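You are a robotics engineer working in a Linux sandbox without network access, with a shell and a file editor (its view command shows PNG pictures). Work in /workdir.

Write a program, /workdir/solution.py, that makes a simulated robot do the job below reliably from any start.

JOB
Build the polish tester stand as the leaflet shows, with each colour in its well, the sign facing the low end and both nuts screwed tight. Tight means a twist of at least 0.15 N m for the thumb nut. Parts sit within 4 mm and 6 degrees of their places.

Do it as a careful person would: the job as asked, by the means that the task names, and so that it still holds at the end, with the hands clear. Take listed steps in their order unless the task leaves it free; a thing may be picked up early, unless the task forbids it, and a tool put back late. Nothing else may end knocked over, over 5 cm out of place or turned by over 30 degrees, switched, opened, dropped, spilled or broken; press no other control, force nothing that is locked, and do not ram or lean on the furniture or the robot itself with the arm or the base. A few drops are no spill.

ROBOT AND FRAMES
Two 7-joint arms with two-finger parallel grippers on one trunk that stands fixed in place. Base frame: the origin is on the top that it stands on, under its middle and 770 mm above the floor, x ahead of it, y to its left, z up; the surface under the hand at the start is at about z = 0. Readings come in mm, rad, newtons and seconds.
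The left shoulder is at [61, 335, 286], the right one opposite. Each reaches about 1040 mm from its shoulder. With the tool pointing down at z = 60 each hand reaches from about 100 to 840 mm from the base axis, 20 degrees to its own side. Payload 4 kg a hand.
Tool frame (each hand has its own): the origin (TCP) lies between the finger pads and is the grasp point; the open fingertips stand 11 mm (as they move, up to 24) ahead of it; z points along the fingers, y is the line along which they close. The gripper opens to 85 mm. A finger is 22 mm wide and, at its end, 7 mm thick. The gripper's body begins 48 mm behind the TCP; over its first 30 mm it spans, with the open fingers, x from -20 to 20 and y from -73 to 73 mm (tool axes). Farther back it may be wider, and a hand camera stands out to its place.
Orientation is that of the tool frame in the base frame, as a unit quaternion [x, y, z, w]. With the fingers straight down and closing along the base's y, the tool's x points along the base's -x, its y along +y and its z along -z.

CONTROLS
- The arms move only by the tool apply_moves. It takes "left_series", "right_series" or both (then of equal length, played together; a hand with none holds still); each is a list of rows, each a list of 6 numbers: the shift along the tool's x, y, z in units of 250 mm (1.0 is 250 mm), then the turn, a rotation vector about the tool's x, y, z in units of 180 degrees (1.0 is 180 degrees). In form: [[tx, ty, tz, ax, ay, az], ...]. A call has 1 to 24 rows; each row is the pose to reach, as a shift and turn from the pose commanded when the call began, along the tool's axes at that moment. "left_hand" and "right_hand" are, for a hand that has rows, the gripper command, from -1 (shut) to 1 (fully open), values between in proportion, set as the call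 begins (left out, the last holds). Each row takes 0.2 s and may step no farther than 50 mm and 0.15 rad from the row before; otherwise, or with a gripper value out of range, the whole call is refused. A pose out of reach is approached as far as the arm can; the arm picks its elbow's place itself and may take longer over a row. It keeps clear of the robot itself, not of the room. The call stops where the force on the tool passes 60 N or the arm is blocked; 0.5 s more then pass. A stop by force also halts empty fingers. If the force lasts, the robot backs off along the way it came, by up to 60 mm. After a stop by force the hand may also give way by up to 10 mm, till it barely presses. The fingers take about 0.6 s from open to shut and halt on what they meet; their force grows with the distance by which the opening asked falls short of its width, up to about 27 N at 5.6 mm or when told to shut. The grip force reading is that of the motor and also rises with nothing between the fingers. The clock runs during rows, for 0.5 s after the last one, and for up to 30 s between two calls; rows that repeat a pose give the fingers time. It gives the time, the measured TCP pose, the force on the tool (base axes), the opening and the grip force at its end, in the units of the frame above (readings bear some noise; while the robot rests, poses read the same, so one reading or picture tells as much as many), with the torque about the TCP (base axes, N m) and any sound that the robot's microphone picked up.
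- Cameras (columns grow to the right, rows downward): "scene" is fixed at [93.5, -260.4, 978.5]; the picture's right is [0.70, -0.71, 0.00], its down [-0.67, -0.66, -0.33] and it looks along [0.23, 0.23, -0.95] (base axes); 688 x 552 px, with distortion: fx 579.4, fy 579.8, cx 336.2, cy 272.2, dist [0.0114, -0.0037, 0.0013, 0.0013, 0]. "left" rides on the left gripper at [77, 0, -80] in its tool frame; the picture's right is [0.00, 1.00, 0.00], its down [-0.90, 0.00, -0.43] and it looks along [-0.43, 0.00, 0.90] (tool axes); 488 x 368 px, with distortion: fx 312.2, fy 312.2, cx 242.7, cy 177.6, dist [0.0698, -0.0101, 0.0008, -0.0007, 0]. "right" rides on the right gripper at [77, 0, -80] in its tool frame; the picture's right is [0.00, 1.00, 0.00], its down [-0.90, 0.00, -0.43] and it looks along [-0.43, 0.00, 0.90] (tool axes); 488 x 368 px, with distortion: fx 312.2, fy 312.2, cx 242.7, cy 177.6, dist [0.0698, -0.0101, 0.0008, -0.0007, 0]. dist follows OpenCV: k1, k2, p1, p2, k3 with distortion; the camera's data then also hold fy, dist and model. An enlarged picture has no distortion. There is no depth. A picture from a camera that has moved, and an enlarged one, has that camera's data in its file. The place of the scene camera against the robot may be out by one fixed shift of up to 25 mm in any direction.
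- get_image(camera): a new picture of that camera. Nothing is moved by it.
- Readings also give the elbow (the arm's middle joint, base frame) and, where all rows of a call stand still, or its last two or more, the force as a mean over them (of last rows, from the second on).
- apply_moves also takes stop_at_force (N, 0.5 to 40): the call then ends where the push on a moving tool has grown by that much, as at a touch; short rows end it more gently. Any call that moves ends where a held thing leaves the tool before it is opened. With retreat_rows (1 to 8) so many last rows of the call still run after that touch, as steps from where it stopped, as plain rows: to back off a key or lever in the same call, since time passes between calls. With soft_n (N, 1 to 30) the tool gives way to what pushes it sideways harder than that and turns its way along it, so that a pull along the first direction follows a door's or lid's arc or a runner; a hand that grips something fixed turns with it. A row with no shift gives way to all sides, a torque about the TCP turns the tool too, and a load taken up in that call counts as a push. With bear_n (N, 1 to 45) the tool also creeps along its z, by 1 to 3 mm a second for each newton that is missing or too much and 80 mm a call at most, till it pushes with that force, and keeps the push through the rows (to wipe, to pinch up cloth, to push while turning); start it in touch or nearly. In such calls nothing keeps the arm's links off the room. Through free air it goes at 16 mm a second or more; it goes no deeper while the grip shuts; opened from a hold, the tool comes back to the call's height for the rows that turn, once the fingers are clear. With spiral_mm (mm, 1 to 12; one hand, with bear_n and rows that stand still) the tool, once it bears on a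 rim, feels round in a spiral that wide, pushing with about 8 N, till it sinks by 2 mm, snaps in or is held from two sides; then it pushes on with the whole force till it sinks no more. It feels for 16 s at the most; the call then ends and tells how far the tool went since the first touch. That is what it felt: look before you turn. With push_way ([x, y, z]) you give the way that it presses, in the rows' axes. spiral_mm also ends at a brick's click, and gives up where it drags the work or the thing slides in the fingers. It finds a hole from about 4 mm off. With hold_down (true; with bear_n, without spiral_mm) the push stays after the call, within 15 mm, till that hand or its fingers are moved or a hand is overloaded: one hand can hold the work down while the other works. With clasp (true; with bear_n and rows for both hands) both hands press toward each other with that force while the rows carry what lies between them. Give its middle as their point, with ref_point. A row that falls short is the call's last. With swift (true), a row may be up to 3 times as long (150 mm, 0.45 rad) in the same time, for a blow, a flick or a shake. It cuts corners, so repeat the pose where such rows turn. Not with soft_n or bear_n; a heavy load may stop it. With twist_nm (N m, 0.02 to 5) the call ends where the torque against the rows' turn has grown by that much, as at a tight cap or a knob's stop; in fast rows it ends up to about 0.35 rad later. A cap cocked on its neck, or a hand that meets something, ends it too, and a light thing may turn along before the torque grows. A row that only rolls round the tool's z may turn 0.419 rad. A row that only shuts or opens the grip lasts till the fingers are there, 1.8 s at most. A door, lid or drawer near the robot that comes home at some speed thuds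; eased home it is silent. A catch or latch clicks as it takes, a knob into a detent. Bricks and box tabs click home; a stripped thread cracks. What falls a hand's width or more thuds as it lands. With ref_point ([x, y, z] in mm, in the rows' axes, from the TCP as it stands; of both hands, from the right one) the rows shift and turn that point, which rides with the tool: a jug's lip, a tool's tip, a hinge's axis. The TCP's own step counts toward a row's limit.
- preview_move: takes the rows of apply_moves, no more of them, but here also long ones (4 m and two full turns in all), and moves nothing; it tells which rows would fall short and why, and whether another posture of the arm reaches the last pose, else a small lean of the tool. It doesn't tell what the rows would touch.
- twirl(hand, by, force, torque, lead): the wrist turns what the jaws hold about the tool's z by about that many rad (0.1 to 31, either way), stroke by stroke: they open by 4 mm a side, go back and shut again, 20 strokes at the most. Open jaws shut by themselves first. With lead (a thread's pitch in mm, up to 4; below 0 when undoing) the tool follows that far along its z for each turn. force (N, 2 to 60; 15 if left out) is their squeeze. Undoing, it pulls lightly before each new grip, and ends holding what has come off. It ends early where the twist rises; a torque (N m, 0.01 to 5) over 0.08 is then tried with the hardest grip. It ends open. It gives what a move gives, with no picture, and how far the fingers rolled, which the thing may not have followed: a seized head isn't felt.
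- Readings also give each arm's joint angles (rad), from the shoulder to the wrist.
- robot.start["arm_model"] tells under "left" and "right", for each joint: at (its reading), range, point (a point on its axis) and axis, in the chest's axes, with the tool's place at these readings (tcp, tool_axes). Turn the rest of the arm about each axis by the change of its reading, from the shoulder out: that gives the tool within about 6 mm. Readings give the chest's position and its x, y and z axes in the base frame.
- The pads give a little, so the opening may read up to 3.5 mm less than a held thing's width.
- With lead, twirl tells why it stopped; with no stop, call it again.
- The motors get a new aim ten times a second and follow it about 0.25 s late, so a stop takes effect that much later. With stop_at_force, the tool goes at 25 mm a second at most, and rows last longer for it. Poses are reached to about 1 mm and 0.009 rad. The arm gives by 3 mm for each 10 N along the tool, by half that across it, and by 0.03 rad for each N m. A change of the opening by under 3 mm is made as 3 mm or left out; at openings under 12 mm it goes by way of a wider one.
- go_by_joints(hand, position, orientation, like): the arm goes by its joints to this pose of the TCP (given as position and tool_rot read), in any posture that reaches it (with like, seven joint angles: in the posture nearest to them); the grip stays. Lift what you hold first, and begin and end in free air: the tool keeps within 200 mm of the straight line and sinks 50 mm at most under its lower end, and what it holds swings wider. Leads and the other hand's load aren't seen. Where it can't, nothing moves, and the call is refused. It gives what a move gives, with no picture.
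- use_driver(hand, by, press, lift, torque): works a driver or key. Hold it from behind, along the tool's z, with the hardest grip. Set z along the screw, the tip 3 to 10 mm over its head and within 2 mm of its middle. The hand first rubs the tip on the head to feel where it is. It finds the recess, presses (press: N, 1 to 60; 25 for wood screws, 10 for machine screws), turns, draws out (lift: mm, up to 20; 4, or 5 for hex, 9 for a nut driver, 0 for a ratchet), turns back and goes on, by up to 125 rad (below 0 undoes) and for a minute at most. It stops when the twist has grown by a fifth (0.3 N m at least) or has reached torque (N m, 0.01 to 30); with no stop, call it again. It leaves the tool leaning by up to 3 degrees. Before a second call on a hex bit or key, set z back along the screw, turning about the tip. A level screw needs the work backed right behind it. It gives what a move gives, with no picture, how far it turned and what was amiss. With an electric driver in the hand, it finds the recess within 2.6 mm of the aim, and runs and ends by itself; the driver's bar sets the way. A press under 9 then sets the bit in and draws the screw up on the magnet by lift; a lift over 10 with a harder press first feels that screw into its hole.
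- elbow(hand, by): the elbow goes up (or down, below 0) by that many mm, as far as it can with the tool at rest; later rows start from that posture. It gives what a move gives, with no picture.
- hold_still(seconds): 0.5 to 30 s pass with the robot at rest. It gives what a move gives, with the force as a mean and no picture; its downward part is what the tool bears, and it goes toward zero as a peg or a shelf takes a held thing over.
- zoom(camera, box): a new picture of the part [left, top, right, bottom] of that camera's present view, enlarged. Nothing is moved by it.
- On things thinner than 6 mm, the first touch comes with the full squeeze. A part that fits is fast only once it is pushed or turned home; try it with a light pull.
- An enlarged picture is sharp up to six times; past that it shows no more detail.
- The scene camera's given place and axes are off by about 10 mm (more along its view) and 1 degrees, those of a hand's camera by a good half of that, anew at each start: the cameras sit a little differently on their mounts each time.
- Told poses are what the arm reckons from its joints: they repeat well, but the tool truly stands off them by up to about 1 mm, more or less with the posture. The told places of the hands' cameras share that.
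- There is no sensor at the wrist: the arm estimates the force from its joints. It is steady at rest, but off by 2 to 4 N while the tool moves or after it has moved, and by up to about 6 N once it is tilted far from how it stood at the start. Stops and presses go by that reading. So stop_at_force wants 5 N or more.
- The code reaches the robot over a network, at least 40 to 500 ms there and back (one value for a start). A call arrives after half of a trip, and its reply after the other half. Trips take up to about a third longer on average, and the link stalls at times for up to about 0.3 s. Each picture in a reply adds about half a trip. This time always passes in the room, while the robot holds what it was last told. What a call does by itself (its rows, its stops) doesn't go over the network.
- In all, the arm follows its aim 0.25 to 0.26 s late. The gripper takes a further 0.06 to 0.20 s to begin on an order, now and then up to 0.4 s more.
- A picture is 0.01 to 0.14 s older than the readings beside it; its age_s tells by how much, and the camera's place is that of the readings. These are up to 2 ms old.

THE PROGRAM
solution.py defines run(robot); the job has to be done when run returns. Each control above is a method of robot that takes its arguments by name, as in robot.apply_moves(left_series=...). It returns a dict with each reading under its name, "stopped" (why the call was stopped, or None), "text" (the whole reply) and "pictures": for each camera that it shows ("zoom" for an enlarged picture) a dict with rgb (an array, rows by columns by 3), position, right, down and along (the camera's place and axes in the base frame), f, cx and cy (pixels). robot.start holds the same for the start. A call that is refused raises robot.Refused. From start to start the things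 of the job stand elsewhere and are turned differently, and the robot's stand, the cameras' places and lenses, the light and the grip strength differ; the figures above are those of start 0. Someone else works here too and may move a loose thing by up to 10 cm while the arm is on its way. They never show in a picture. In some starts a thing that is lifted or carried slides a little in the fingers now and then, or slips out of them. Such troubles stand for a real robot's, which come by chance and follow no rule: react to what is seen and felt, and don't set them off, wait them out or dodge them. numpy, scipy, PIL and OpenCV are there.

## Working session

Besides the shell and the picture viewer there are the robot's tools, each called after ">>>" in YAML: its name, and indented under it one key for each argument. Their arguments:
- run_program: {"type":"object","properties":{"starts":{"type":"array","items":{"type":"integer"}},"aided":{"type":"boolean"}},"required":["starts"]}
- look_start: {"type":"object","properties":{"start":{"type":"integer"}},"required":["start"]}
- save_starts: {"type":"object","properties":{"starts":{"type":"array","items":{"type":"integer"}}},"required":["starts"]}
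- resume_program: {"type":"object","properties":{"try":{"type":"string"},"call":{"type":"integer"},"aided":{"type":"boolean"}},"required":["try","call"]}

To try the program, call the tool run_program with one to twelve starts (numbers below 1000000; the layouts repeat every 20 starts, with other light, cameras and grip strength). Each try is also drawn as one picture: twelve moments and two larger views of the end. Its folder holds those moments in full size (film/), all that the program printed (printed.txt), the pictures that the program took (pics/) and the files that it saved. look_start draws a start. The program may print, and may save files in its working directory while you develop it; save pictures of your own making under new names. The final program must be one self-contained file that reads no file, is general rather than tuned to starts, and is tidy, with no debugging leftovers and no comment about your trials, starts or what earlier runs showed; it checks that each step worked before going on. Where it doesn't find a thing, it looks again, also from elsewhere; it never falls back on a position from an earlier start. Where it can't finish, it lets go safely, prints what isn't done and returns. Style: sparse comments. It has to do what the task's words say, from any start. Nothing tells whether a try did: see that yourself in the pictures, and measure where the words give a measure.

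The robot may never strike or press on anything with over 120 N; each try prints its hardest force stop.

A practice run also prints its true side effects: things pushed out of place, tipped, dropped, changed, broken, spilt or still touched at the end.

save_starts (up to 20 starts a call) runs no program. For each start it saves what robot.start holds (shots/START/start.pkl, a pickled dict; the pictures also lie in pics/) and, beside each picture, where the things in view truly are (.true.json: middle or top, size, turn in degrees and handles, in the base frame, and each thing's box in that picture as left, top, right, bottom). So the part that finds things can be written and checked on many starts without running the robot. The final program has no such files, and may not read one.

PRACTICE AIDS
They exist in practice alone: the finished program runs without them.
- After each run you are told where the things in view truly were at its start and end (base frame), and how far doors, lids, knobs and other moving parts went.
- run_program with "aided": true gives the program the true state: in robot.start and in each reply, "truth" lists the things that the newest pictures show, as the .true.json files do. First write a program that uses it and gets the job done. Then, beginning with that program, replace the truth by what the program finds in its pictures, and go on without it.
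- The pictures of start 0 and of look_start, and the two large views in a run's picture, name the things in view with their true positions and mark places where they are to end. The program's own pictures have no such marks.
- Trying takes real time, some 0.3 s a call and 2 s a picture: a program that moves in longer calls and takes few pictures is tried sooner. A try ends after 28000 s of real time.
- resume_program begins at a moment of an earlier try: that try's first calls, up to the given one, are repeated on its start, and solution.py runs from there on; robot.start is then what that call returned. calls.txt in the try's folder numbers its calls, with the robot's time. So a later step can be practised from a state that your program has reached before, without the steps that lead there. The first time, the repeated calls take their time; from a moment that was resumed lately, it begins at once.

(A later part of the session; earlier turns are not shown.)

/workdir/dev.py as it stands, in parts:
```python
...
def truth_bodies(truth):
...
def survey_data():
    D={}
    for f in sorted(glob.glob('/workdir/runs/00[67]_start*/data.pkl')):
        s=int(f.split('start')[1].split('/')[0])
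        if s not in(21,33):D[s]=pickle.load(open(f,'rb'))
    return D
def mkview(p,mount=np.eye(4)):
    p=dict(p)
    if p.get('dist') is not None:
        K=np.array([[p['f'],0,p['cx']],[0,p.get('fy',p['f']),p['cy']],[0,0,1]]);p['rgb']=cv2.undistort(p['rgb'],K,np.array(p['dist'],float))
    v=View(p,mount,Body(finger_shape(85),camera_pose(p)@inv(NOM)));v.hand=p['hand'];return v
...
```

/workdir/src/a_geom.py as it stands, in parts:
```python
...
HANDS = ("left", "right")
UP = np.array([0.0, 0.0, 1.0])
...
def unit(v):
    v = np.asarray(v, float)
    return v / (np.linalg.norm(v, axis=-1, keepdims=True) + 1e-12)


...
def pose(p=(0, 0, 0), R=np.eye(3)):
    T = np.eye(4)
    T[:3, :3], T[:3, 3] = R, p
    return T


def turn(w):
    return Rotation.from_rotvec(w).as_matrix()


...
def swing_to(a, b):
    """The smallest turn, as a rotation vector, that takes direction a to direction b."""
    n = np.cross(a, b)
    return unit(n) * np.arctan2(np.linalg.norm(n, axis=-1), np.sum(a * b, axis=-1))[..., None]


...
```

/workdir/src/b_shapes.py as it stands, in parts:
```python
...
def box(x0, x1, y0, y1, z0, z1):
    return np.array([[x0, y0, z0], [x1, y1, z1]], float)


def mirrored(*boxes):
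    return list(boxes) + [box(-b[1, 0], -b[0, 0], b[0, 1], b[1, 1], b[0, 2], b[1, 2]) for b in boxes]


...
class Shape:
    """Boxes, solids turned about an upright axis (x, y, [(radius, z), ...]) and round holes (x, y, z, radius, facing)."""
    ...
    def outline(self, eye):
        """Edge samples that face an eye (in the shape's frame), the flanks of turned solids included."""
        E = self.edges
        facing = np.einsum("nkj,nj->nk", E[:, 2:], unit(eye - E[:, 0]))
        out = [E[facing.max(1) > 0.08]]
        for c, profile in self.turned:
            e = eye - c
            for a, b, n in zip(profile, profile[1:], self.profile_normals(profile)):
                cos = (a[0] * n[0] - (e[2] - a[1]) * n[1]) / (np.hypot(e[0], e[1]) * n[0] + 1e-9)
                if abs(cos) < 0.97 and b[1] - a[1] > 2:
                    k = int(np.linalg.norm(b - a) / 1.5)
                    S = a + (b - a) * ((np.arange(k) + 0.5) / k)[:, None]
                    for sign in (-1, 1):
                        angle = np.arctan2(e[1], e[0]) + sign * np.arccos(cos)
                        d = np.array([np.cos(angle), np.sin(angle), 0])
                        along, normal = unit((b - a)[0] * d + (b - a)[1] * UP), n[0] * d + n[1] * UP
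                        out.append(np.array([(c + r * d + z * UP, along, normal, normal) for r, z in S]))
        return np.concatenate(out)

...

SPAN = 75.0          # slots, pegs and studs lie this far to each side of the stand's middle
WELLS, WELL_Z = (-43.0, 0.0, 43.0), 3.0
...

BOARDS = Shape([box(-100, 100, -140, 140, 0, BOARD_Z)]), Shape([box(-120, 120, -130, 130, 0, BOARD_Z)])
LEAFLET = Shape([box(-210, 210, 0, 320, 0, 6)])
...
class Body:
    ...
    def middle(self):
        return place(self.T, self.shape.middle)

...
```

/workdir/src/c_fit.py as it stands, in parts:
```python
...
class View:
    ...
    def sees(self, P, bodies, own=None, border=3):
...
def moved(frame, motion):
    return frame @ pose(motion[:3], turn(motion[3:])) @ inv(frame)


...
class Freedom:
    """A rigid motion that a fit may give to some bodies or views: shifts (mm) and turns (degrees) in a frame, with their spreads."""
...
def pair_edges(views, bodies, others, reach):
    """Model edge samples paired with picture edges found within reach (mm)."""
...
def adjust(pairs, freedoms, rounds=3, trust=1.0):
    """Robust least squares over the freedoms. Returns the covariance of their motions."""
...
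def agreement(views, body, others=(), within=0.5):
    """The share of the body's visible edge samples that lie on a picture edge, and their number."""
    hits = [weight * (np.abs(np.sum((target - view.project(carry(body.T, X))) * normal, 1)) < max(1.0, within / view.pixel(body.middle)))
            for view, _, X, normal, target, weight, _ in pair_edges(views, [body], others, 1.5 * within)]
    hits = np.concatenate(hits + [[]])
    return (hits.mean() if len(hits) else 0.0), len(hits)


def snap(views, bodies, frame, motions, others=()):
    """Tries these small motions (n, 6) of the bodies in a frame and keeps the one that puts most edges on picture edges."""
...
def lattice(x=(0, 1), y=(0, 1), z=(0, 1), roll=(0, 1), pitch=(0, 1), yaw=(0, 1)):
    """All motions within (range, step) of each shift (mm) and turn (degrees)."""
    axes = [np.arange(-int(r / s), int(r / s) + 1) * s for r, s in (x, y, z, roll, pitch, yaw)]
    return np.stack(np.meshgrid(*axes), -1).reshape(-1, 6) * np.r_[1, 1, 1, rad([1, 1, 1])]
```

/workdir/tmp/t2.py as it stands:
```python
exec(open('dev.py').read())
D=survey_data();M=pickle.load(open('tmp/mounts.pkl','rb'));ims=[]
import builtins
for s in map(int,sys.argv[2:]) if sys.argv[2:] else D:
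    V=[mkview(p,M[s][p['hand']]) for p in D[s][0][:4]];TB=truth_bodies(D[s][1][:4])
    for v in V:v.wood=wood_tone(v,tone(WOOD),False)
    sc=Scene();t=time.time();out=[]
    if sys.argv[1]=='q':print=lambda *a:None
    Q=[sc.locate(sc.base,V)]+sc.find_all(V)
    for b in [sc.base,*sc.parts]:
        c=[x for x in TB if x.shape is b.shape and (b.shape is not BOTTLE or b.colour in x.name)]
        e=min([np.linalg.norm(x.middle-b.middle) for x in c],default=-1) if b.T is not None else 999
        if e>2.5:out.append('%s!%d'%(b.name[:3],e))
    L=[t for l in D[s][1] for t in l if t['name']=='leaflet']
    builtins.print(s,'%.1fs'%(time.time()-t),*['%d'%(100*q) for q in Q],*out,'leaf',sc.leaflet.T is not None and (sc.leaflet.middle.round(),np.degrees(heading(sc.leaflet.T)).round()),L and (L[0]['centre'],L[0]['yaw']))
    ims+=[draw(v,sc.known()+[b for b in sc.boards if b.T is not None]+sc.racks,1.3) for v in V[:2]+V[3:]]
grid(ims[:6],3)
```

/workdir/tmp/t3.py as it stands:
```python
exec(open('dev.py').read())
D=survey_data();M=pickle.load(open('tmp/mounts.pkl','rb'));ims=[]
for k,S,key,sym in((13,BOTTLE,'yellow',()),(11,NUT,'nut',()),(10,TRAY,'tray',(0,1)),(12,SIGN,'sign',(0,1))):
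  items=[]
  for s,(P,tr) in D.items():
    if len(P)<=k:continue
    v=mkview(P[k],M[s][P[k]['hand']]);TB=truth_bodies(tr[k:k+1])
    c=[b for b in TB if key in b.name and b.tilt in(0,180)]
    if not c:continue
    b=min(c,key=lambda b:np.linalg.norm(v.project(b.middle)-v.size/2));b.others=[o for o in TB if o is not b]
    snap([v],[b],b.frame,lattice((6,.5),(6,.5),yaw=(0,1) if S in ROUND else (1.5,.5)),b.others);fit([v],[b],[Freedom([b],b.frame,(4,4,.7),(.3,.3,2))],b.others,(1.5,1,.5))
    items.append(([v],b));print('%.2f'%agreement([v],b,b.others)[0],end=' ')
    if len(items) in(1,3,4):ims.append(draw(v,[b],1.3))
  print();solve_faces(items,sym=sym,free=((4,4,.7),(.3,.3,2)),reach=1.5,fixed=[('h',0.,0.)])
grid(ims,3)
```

View /workdir/tmp/a.png

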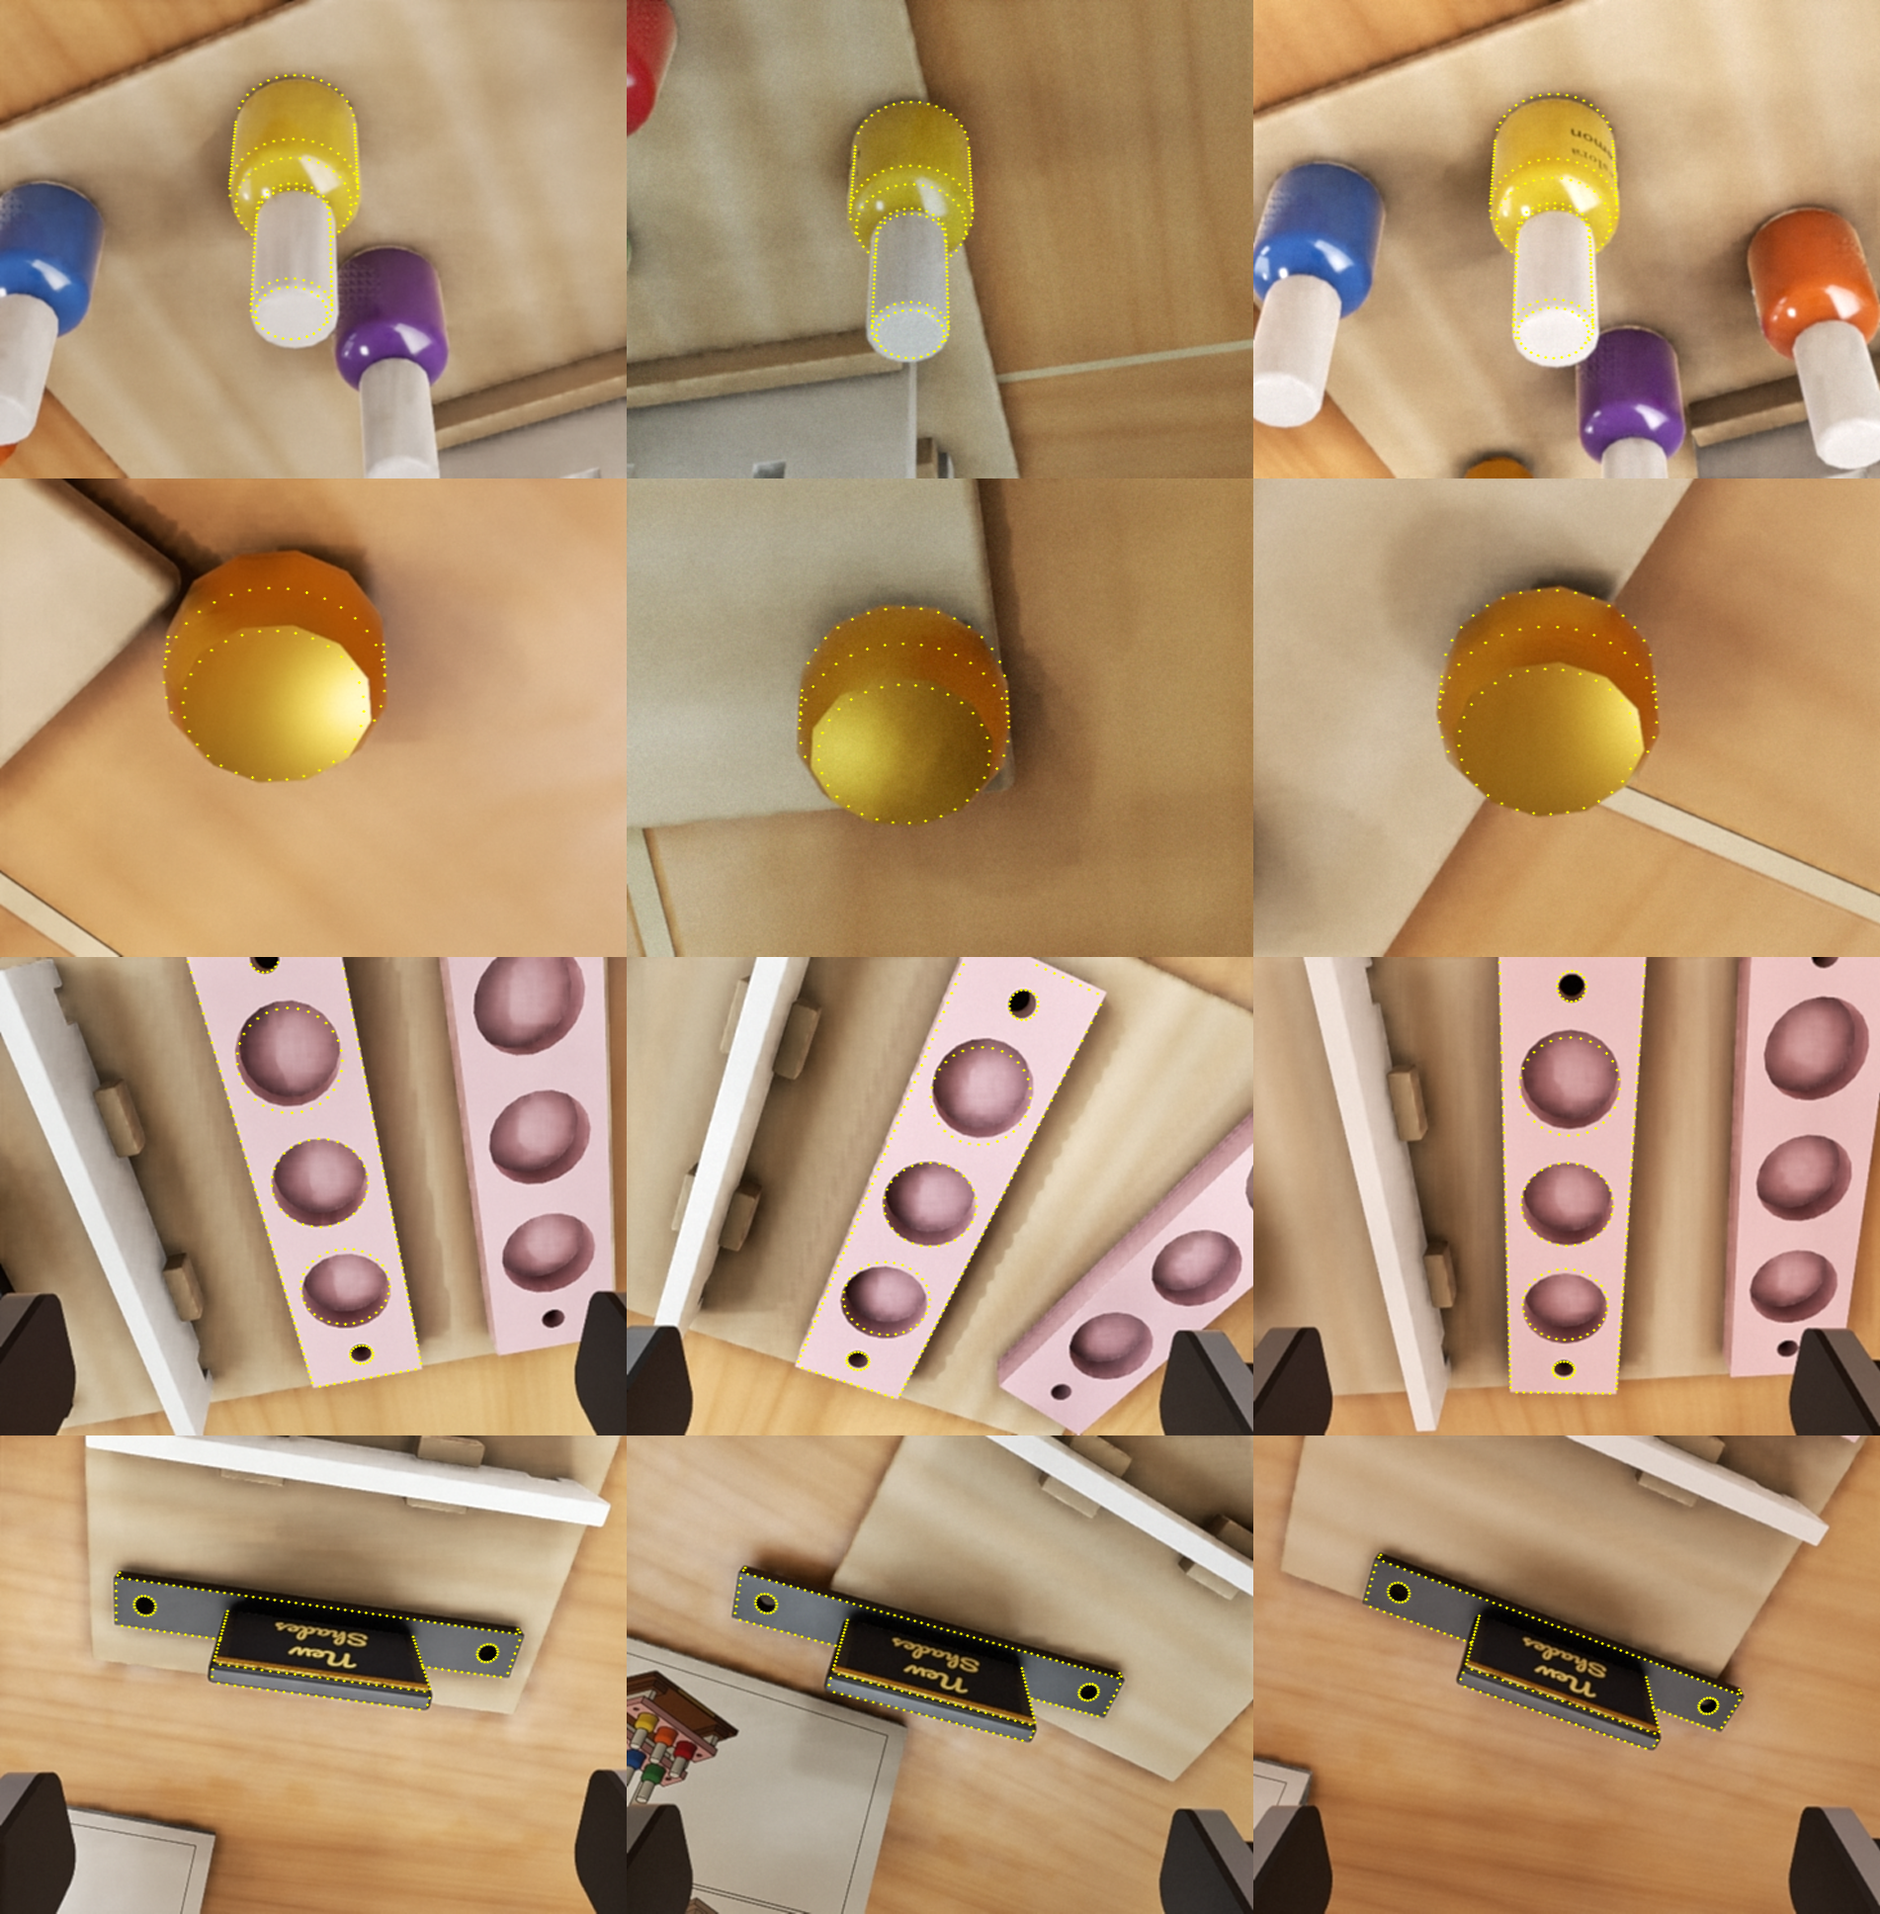

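```bash
cd /workdir; python - <<'E'
s=open('src/b_shapes.py').read()
i=s.index('SPAN = 75.0');j=s.index('BOARDS = ')
s=s[:i]+'''SPAN = 74.0          # slots, pegs and studs lie this far to each side of the stand's middle
WELLS, WELL_Z = (-45.0, 0.0, 45.0), 3.0
PEG_Y, STEP_Z = (-42.0, 9.0), (34.0, 68.0)
NOTCH_Y, NOTCH_Z, POST_Y, POST_Z, STUD_Z = 24.5, 40.0, 55.0, 152.0, 169.0
FLOOR_Z, RAIL_Z, BOARD_Z = 14.0, 28.0, 8.0

BASE = Shape([box(-98.8, 98.8, -81, 81, 0, FLOOR_Z)] + mirrored(
    box(59.7, 68.7, -75.7, 75.7, FLOOR_Z, RAIL_Z), box(79.3, 88.3, -75.7, 75.7, FLOOR_Z, RAIL_Z),
    box(68.7, 79.3, -75.7, -66.9, FLOOR_Z, RAIL_Z), box(68.7, 79.3, 66.9, 75.7, FLOOR_Z, RAIL_Z)))
SIDE = Shape(
    [box(-5, 5, -67, -18, 0, STEP_Z[0]), box(-5, 5, -18, 19.5, 0, STEP_Z[1]), box(-5, 5, 19.5, 29.5, 0, NOTCH_Z),
     box(-5, 5, 29.5, 43, 0, STEP_Z[1]), box(-5, 5, 43, 67, 0, POST_Z)],
    [(0, y, [(3.5, z), (3.5, z + 12), (2.3, z + 14), (0, z + 14)]) for y, z in zip(PEG_Y, STEP_Z)]
    + [(0, POST_Y, [(3, POST_Z), (3, STUD_Z - 1), (2.2, STUD_Z), (0, STUD_Z)])])
BRACE = Shape([box(-88, 88, -4, 4, 8, 35), box(-68.3, 68.3, -4, 4, 0, 8)] + mirrored(box(79.7, 88, -4, 4, 0, 8)))
TRAY = Shape([box(-87, 87, -22, 22, 0, 15)],
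             holes=[(x, 0, 15, 16.2, 1) for x in WELLS] + [(x, 0, z, 4, f) for x in (-SPAN, SPAN) for z, f in ((15, 1), (0, -1))])
SIGN = Shape([box(-87, 87, -11, 11, 0, 8), box(-40, 40, -4, 4, 8, 56)], holes=[(x, 0, 8, 4, 1) for x in (-SPAN, SPAN)])
BOTTLE = Shape(turned=[(0, 0, [(0, 0), (14.2, 0), (15.5, 1.5), (15.5, 29), (14.8, 32.5), (12.8, 35.8), (9.5, 38), (7, 38.5),
                               (7, 40), (9.2, 40), (8.8, 72), (0, 72)])])
NUT = Shape(turned=[(0, 0, [(0, 0), (7.8, 0), (7.8, 3.2), (12.7, 6.5), (12.8, 15), (10.8, 20), (0, 20)])], holes=[(0, 0, 0, 3.6, -1)])

'''+s[j:]
s=s.replace('''        out = [E[facing.max(1) > 0.08]]
''','''        sharp = np.sum(E[:, 2] * E[:, 3], 1) < 0.65
        out = [E[(facing.max(1) > 0.05) & (sharp | (facing.min(1) < 0.05))]]
''')
open('src/b_shapes.py','w').write(s)
E
cat > tmp/cal.py <<'E'
exec(open('dev.py').read())
D=survey_data();items=[];mounts={};Z=[]
for s in D:
  P,tr=D[s];B=[b for b in truth_bodies(tr) if b.shape is BASE][0];T0=B.T.copy();pairs=[];V=[];zs=[]
  for k,p in enumerate(P[:10]):
    v=mkview(p);b=Body(BASE,T0.copy())
    if not v.sees(b.middle[None],[],border=20)[0]:continue
    F=pose(b.T[:3,3],turn(swing_to(UP,unit(v.T[:3,3]-b.middle))))
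    snap([v],[b],F,lattice((20,1.3),(20,1.3),(32,4)))
    fit([v],[b],[Freedom([b],b.T,10,2)]);a=agreement([v],b)
    if a[0]>.55 and a[1]>300:
        if k>3:items.append(([v],b))
        pairs+=[(v,B,*q[2:]) for q in pair_edges([v],[b],[],.5)];V.append(v);zs.append('%s%d:%.1f'%(v.hand[0],k,(b.middle-B.middle)@F[:3,2]))
  H={h:Freedom([v for v in V if v.hand==h],[v.told for v in V if v.hand==h],(4,4,10),.4) for h in HANDS}
  J=[Freedom([v],v.told,.4,.08) for v in V];FB=Freedom([B],B.T,(20,20,.3),(.05,.05,5))
  for tr_ in(100,10,1):C=adjust(pairs,[*H.values(),FB,*J],trust=tr_)
  mounts[s]={h:pose(H[h].moved[:3],turn(H[h].moved[3:])) for h in HANDS};Z+=[H[h].moved[2] for h in HANDS]
  print(s,*[np.r_[H[h].moved[:3],np.degrees(H[h].moved[3:])].round(1) for h in HANDS],'base',FB.moved[:3].round(1),'%.2f'%agreement(V,B)[0],*zs[:-6])
print(np.mean(Z),np.std(Z))
pickle.dump(mounts,open('tmp/mounts.pkl','wb'))
E
time python tmp/cal.py; sed -i 's/print();solve_faces/print();S.edges;solve_faces/' tmp/t3.py; python tmp/t3.py; python tmp/t2.py q | cut -c1-150
```

```text
0 [ 2.2  5.8 -1.2  0.2  0.2  0.1] [-0.3  5.4 -8.   0.1 -0.4 -0.1] base [-0.2  0.4 -0. ] 0.87 l0:-0.5 r1:-7.7
16 [-0.7  3.2 -0.6  0.2  0.1  0.2] [-2.8 -0.8  8.8  0.1  0.2 -0.2] base [-0.2 -0.3  0. ] 0.85 l0:1.7 l2:-1.2
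5 [ 5.4  2.1 -8.6 -0.5  0.1 -0.6] [-1.5  0.7 -9.  -0.3 -0.2  0.4] base [-0.7 -0.3  0. ] 0.81 l0:-7.1 l2:-10.1
6 [ 0.6 -1.9  4.  -0.  -0.2 -0.5] [ 2.9  1.2  0.5  0.1 -0.2  0. ] base [-0.7  0.1  0. ] 0.89 r1:4.1 r3:4.1
23 [-2.5  6.7 11.9 -0.2 -0.1  0.2] [ 3.4  5.9  6.4  0.2  0.1 -0.6] base [ 1.1 -0.6 -0. ] 0.81 l0:11.9 r1:5.2 r3:8.6
24 [-0.1  5.8  0.7  0.3  0.   0.3] [ 1.7 -2.7 -8.2 -0.5 -0.2 -0.4] base [-0.2 -0.4 -0.1] 0.87 l0:1.6 r1:-9.8 r3:-7.6
28 [ 2.4 -1.6  3.7 -0.1  0.3 -0.2] [ 6.   0.4 -5.2 -0.3 -0.3  0.5] base [ 0.7 -2.3  0.1] 0.77 l0:3.0 r1:-14.3 l2:7.7
29 [-0.1  0.1  2.1 -0.   0.1 -0.2] [ 1.5  0.6  3.7 -0.3  0.   0.2] base [-0.7  0.6 -0. ] 0.82 l0:-1.5 r1:-0.2
30 [-2.3 -3.4 -1.2 -0.   0.3  0.2] [-5.3  2.9  9.3  0.   0.1  0.3] base [0.6 0.7 0. ] 0.84 l0:-3.0 r1:14.7 l2:-0.4
32 [-1.7  0.1 -1.5 -0.2 -0.  -0.2] [-0.9  0.1  0.7  0.2  0.1  0.1] base [ 0.8 -1.2  0. ] 0.88 l0:-2.2 l2:-2.7
35 [-6.9  1.3 -3.8 -0.1  0.4 -0.4] [-0.9  3.4 -8.1 -0.4 -0.2 -0.2] base [-0.4 -0.1 -0. ] 0.78 r1:2.8 r3:34.8
37 [ -1.7  -1.9 -17.8   0.3   0.1   0.1] [  1.8   0.3 -10.5   0.3   0.2  -0.6] base [0.1 0.1 0. ] 0.83 l0:-18.2 r1:-9.3 l2:-17.4
38 [ 3.  -1.2 -6.2 -0.2  0.  -0. ] [ 2.1  0.1  0.1 -0.6 -0.   0.1] base [ 0.9 -0.  -0. ] 0.81 l0:7.4 r1:2.7 r3:4.5
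39 [ 1.7 -2.3  6.4 -0.3  0.4  0.6] [-4.6  2.4  0.9  0.6 -0.   0.4] base [ 0.5 -0.8 -0. ] 0.84 l0:6.7 r1:1.7 r3:3.0
-1.10230458164035 6.725790595106042
0.76 0.80 0.77 0.86 0.76 0.84 0.70 0.72 0.88 0.84 
h,12.8,35.8 +0.08(0.86) w0.43 | h,14.8,32.5 -0.53(0.51) w0.51 | h,15.5,1.5 +0.05(0.99) w0.81 | h,15.5,29.0 -0.21(0.81) w0.54 | h,8.8,72.0 -0.24(0.27) w0.52 | h,9.2,40.0 +0.17(0.33) w0.75 | r,flank,15 -0.01(0.04) w0.69 | r,flank,16 +0.02(0.05) w0.73 | r,flank,9 +0.07(0.02) w0.65 | r,12.8,35.8 -0.07(0.50) w0.43 | r,14.8,32.5 +0.04(0.16) w0.51 | r,15.5,1.5 -0.43(0.38) w0.81 | r,15.5,29.0 -0.04(0.08) w0.54 | r,8.8,72.0 +0.06(0.04) w0.52 | r,9.2,40.0 -0.34(0.07) w0.75 | x,-9.2 +0.28(0.37) w0.88 | x,8.8 -0.03(0.26) w0.79 | x,9.2 -0.37(0.44) w0.83 | z,40.0 +0.19(0.60) w0.87 | z,72.0 -0.04(0.39) w0.79
0.78 0.84 0.69 0.75 0.67 0.80 0.75 0.76 0.77 0.81 
h,10.8,20.0 -0.94(0.31) w0.42 | h,12.7,6.5 -0.87(0.35) w0.38 | h,12.8,15.0 -0.15(0.39) w0.40 | h,3.6,0.0 +0.46(0.36) w0.60 | h,7.8,0.0 +0.46(0.35) w0.55 | h,7.8,3.2 +0.17(0.40) w0.56 | r,flank,13 -0.06(0.04) w0.37 | r,flank,8 +0.04(0.11) w0.52 | r,10.8,20.0 -0.03(0.03) w0.42 | r,12.7,6.5 -0.45(0.05) w0.38 | r,12.8,15.0 -0.03(0.04) w0.40 | r,3.6,0.0 +0.20(0.06) w0.60 | r,7.8,0.0 +0.03(0.05) w0.55 | r,7.8,3.2 +0.02(0.10) w0.56 | x,3.6 +0.24(0.19) w0.92 | x,7.8 +0.07(0.20) w0.98 | z,0.0 -0.03(0.99) w0.95
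0.96 0.98 0.79 0.97 0.97 0.97 0.94 0.96 0.96 0.85 
cx,45.0 -0.11(0.11) w0.86 | cx,74.0 -0.26(0.17) w0.81 | h,13.5,15.0 -0.19(0.44) w0.92 | h,15.3,15.0 -0.15(0.44) w0.92 | h,16.2,15.0 -0.10(0.42) w0.87 | h,4.0,15.0 +0.15(0.42) w0.78 | r,13.5,15.0 -0.19(0.11) w0.92 | r,15.3,15.0 -0.28(0.14) w0.92 | r,16.2,15.0 +0.02(0.04) w0.87 | r,4.0,15.0 -0.04(0.03) w0.78 | x,16.2 +0.10(0.12) w0.91 | x,28.8 -0.21(0.13) w0.91 | x,61.2 -0.01(0.18) w0.90 | x,70.0 -0.21(0.20) w0.76 | x,78.0 -0.24(0.21) w0.77 | x,87.0 -0.04(0.20) w0.89 | y,16.2 +0.04(0.08) w0.79 | y,22.0 +0.12(0.05) w0.86 | y,4.0 -0.06(0.09) w0.73 | z,15.0 -0.06(0.42) w0.86
0.75 0.87 0.71 0.83 0.85 0.84 0.81 0.74 0.89 0.91 
cx,74.0 +0.06(0.19) w0.75 | h,4.0,8.0 +0.12(0.56) w0.75 | r,4.0,8.0 -0.10(0.04) w0.75 | x,40.0 +0.28(0.11) w0.67 | x,70.0 +0.14(0.23) w0.60 | x,78.0 -0.02(0.23) w0.84 | x,87.0 -0.05(0.22) w0.79 | y,11.0 -0.19(0.04) w0.77 | y,4.0 -0.12(0.03) w0.71 | z,56.0 -0.23(0.47) w0.69 | z,8.0 +0.11(0.56) w0.78
0 5.4s 70 58 67 71 88 88 73 70 54 66 71 73 67 55 45 nut!6 leaf (array([647., -61., 134.]), np.float64(-90.0)) ([649.0, -63.0, 133.0], -90.0)
16 4.6s 69 42 67 66 90 87 79 56 58 66 71 70 66 64 63 ora!7 bra!2 leaf (array([681.,   3., 132.]), np.float64(-105.0)) ([681.0, -1.0, 133.0], -105.0)
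5 4.8s 67 47 63 67 85 85 48 61 31 60 71 63 62 63 52 sig!29 ora!999 leaf (array([633.,  49., 133.]), np.float64(-92.0)) ([635.0, 48.0, 133.0], -92.0)
6 4.5s 64 56 69 67 83 82 70 71 68 64 70 71 74 71 20 sig!4 sid!2 nut!999 leaf (array([546., -51., 135.]), np.float64(-95.0)) []
23 4.5s 61 47 61 63 78 75 59 59 67 57 66 65 61 63 61 bas!7 ora!6 nut!2 nut!3 leaf (array([ 689., -156.,  134.]), np.float64(-94.0)) []
24 4.7s 73 55 66 67 88 87 73 71 71 60 77 77 76 73 69 sid!3 sid!3 leaf (array([640., -94., 133.]), np.float64(-91.0)) ([642.0, -97.0, 133.0], -91.0)
28 4.6s 58 46 62 59 79 79 45 59 45 68 64 52 53 51 45 bas!2 sig!26 red!2 ora!3 yel!2 gre!3 blu!3 sid!3 sid!3 nut!3 nut!4 leaf (array([613.,  72., 134.]
29 5.1s 46 55 67 72 84 84 65 59 46 59 65 71 64 61 51 bas!4 sig!16 leaf (array([ 577., -144.,  135.]), np.float64(-94.0)) ([581.0, -144.0, 133.0], -94.
30 5.1s 71 58 77 69 90 83 80 64 56 62 68 70 73 61 49 tra!6 bra!2 leaf (array([623.,  31., 133.]), np.float64(-84.0)) []
32 5.2s 76 52 72 66 90 87 82 67 59 63 72 67 70 70 69 bra!3 leaf (array([702.,  14., 134.]), np.float64(-96.0)) []
35 5.4s 69 60 73 71 86 85 77 65 53 58 71 70 63 62 45 bas!2 leaf (array([ 565., -224.,  133.]), np.float64(-94.0)) ([567.0, -220.0, 133.0], -94.0)
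37 5.5s 72 62 76 70 91 87 82 66 70 62 71 66 66 59 48 tra!6 bra!3 nut!6 leaf (array([593., -27., 135.]), np.float64(-89.0)) ([596.0, -27.0, 133.0], -89
38 5.3s 46 51 68 66 90 87 74 66 50 69 73 77 65 72 69 bas!20 leaf (array([ 698., -220.,  133.]), np.float64(-96.0)) []
39 5.2s 66 52 77 67 84 83 81 54 54 59 58 65 71 64 59 ora!3 blu!2 pur!6 nut!6 leaf (array([ 556., -169.,  134.]), np.float64(-89.0)) ([556.0, -165.0, 1
real	0m6.120s
user	0m11.346s
sys	0m0.591s
```

```bash
cd /workdir; sed -i 's/for v in V\[:2\]+V\[3:\]\]/for v in V[:3]]/; s/ims\[:6\]/ims[:9]/' tmp/t2.py; python tmp/t2.py v 5 28 38 | grep -E "sign|base|^[0-9]" | cut -c1-120
```

```text
    base 1.0 0.63 0.73 [328.  94.  13.]
    sign 1.0 0.62 0.32 [451. 288.  36.]
    sign 1.0 0.59 0.40 [470. 363.  36.]
    sign -0.1 0.46 0.41 [477. 331.   7.]
    sign -0.1 0.45 0.44 [479. 330.   8.]
5 5.8s 67 47 63 67 85 85 48 61 31 60 71 63 62 63 52 sig!29 ora!999 leaf (array([633.,  49., 133.]), np.float64(-92.0)) (
    base 1.0 0.68 0.51 [279.  71.  12.]
    sign 1.0 0.61 0.34 [436. 277.  36.]
    sign 1.0 0.59 0.27 [454. 202.  36.]
28 5.3s 58 46 62 59 79 79 45 59 45 68 64 52 53 51 45 bas!2 sig!26 red!2 ora!3 yel!2 gre!3 blu!3 sid!3 sid!3 nut!3 nut!4 
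    base 1.0 0.56 0.40 [ 382. -166.   13.]
    base 1.0 0.42 0.19 [386. -84.  14.]
    sign 1.0 0.80 0.69 [453.  81.  35.]
    sign 1.0 0.72 0.38 [447. 130.  35.]
    sign -0.1 0.57 0.37 [440.  81.  15.]
38 5.6s 46 51 68 66 90 87 74 66 50 69 73 77 65 72 69 bas!20 leaf (array([ 698., -220.,  133.]), np.float64(-96.0)) []
```

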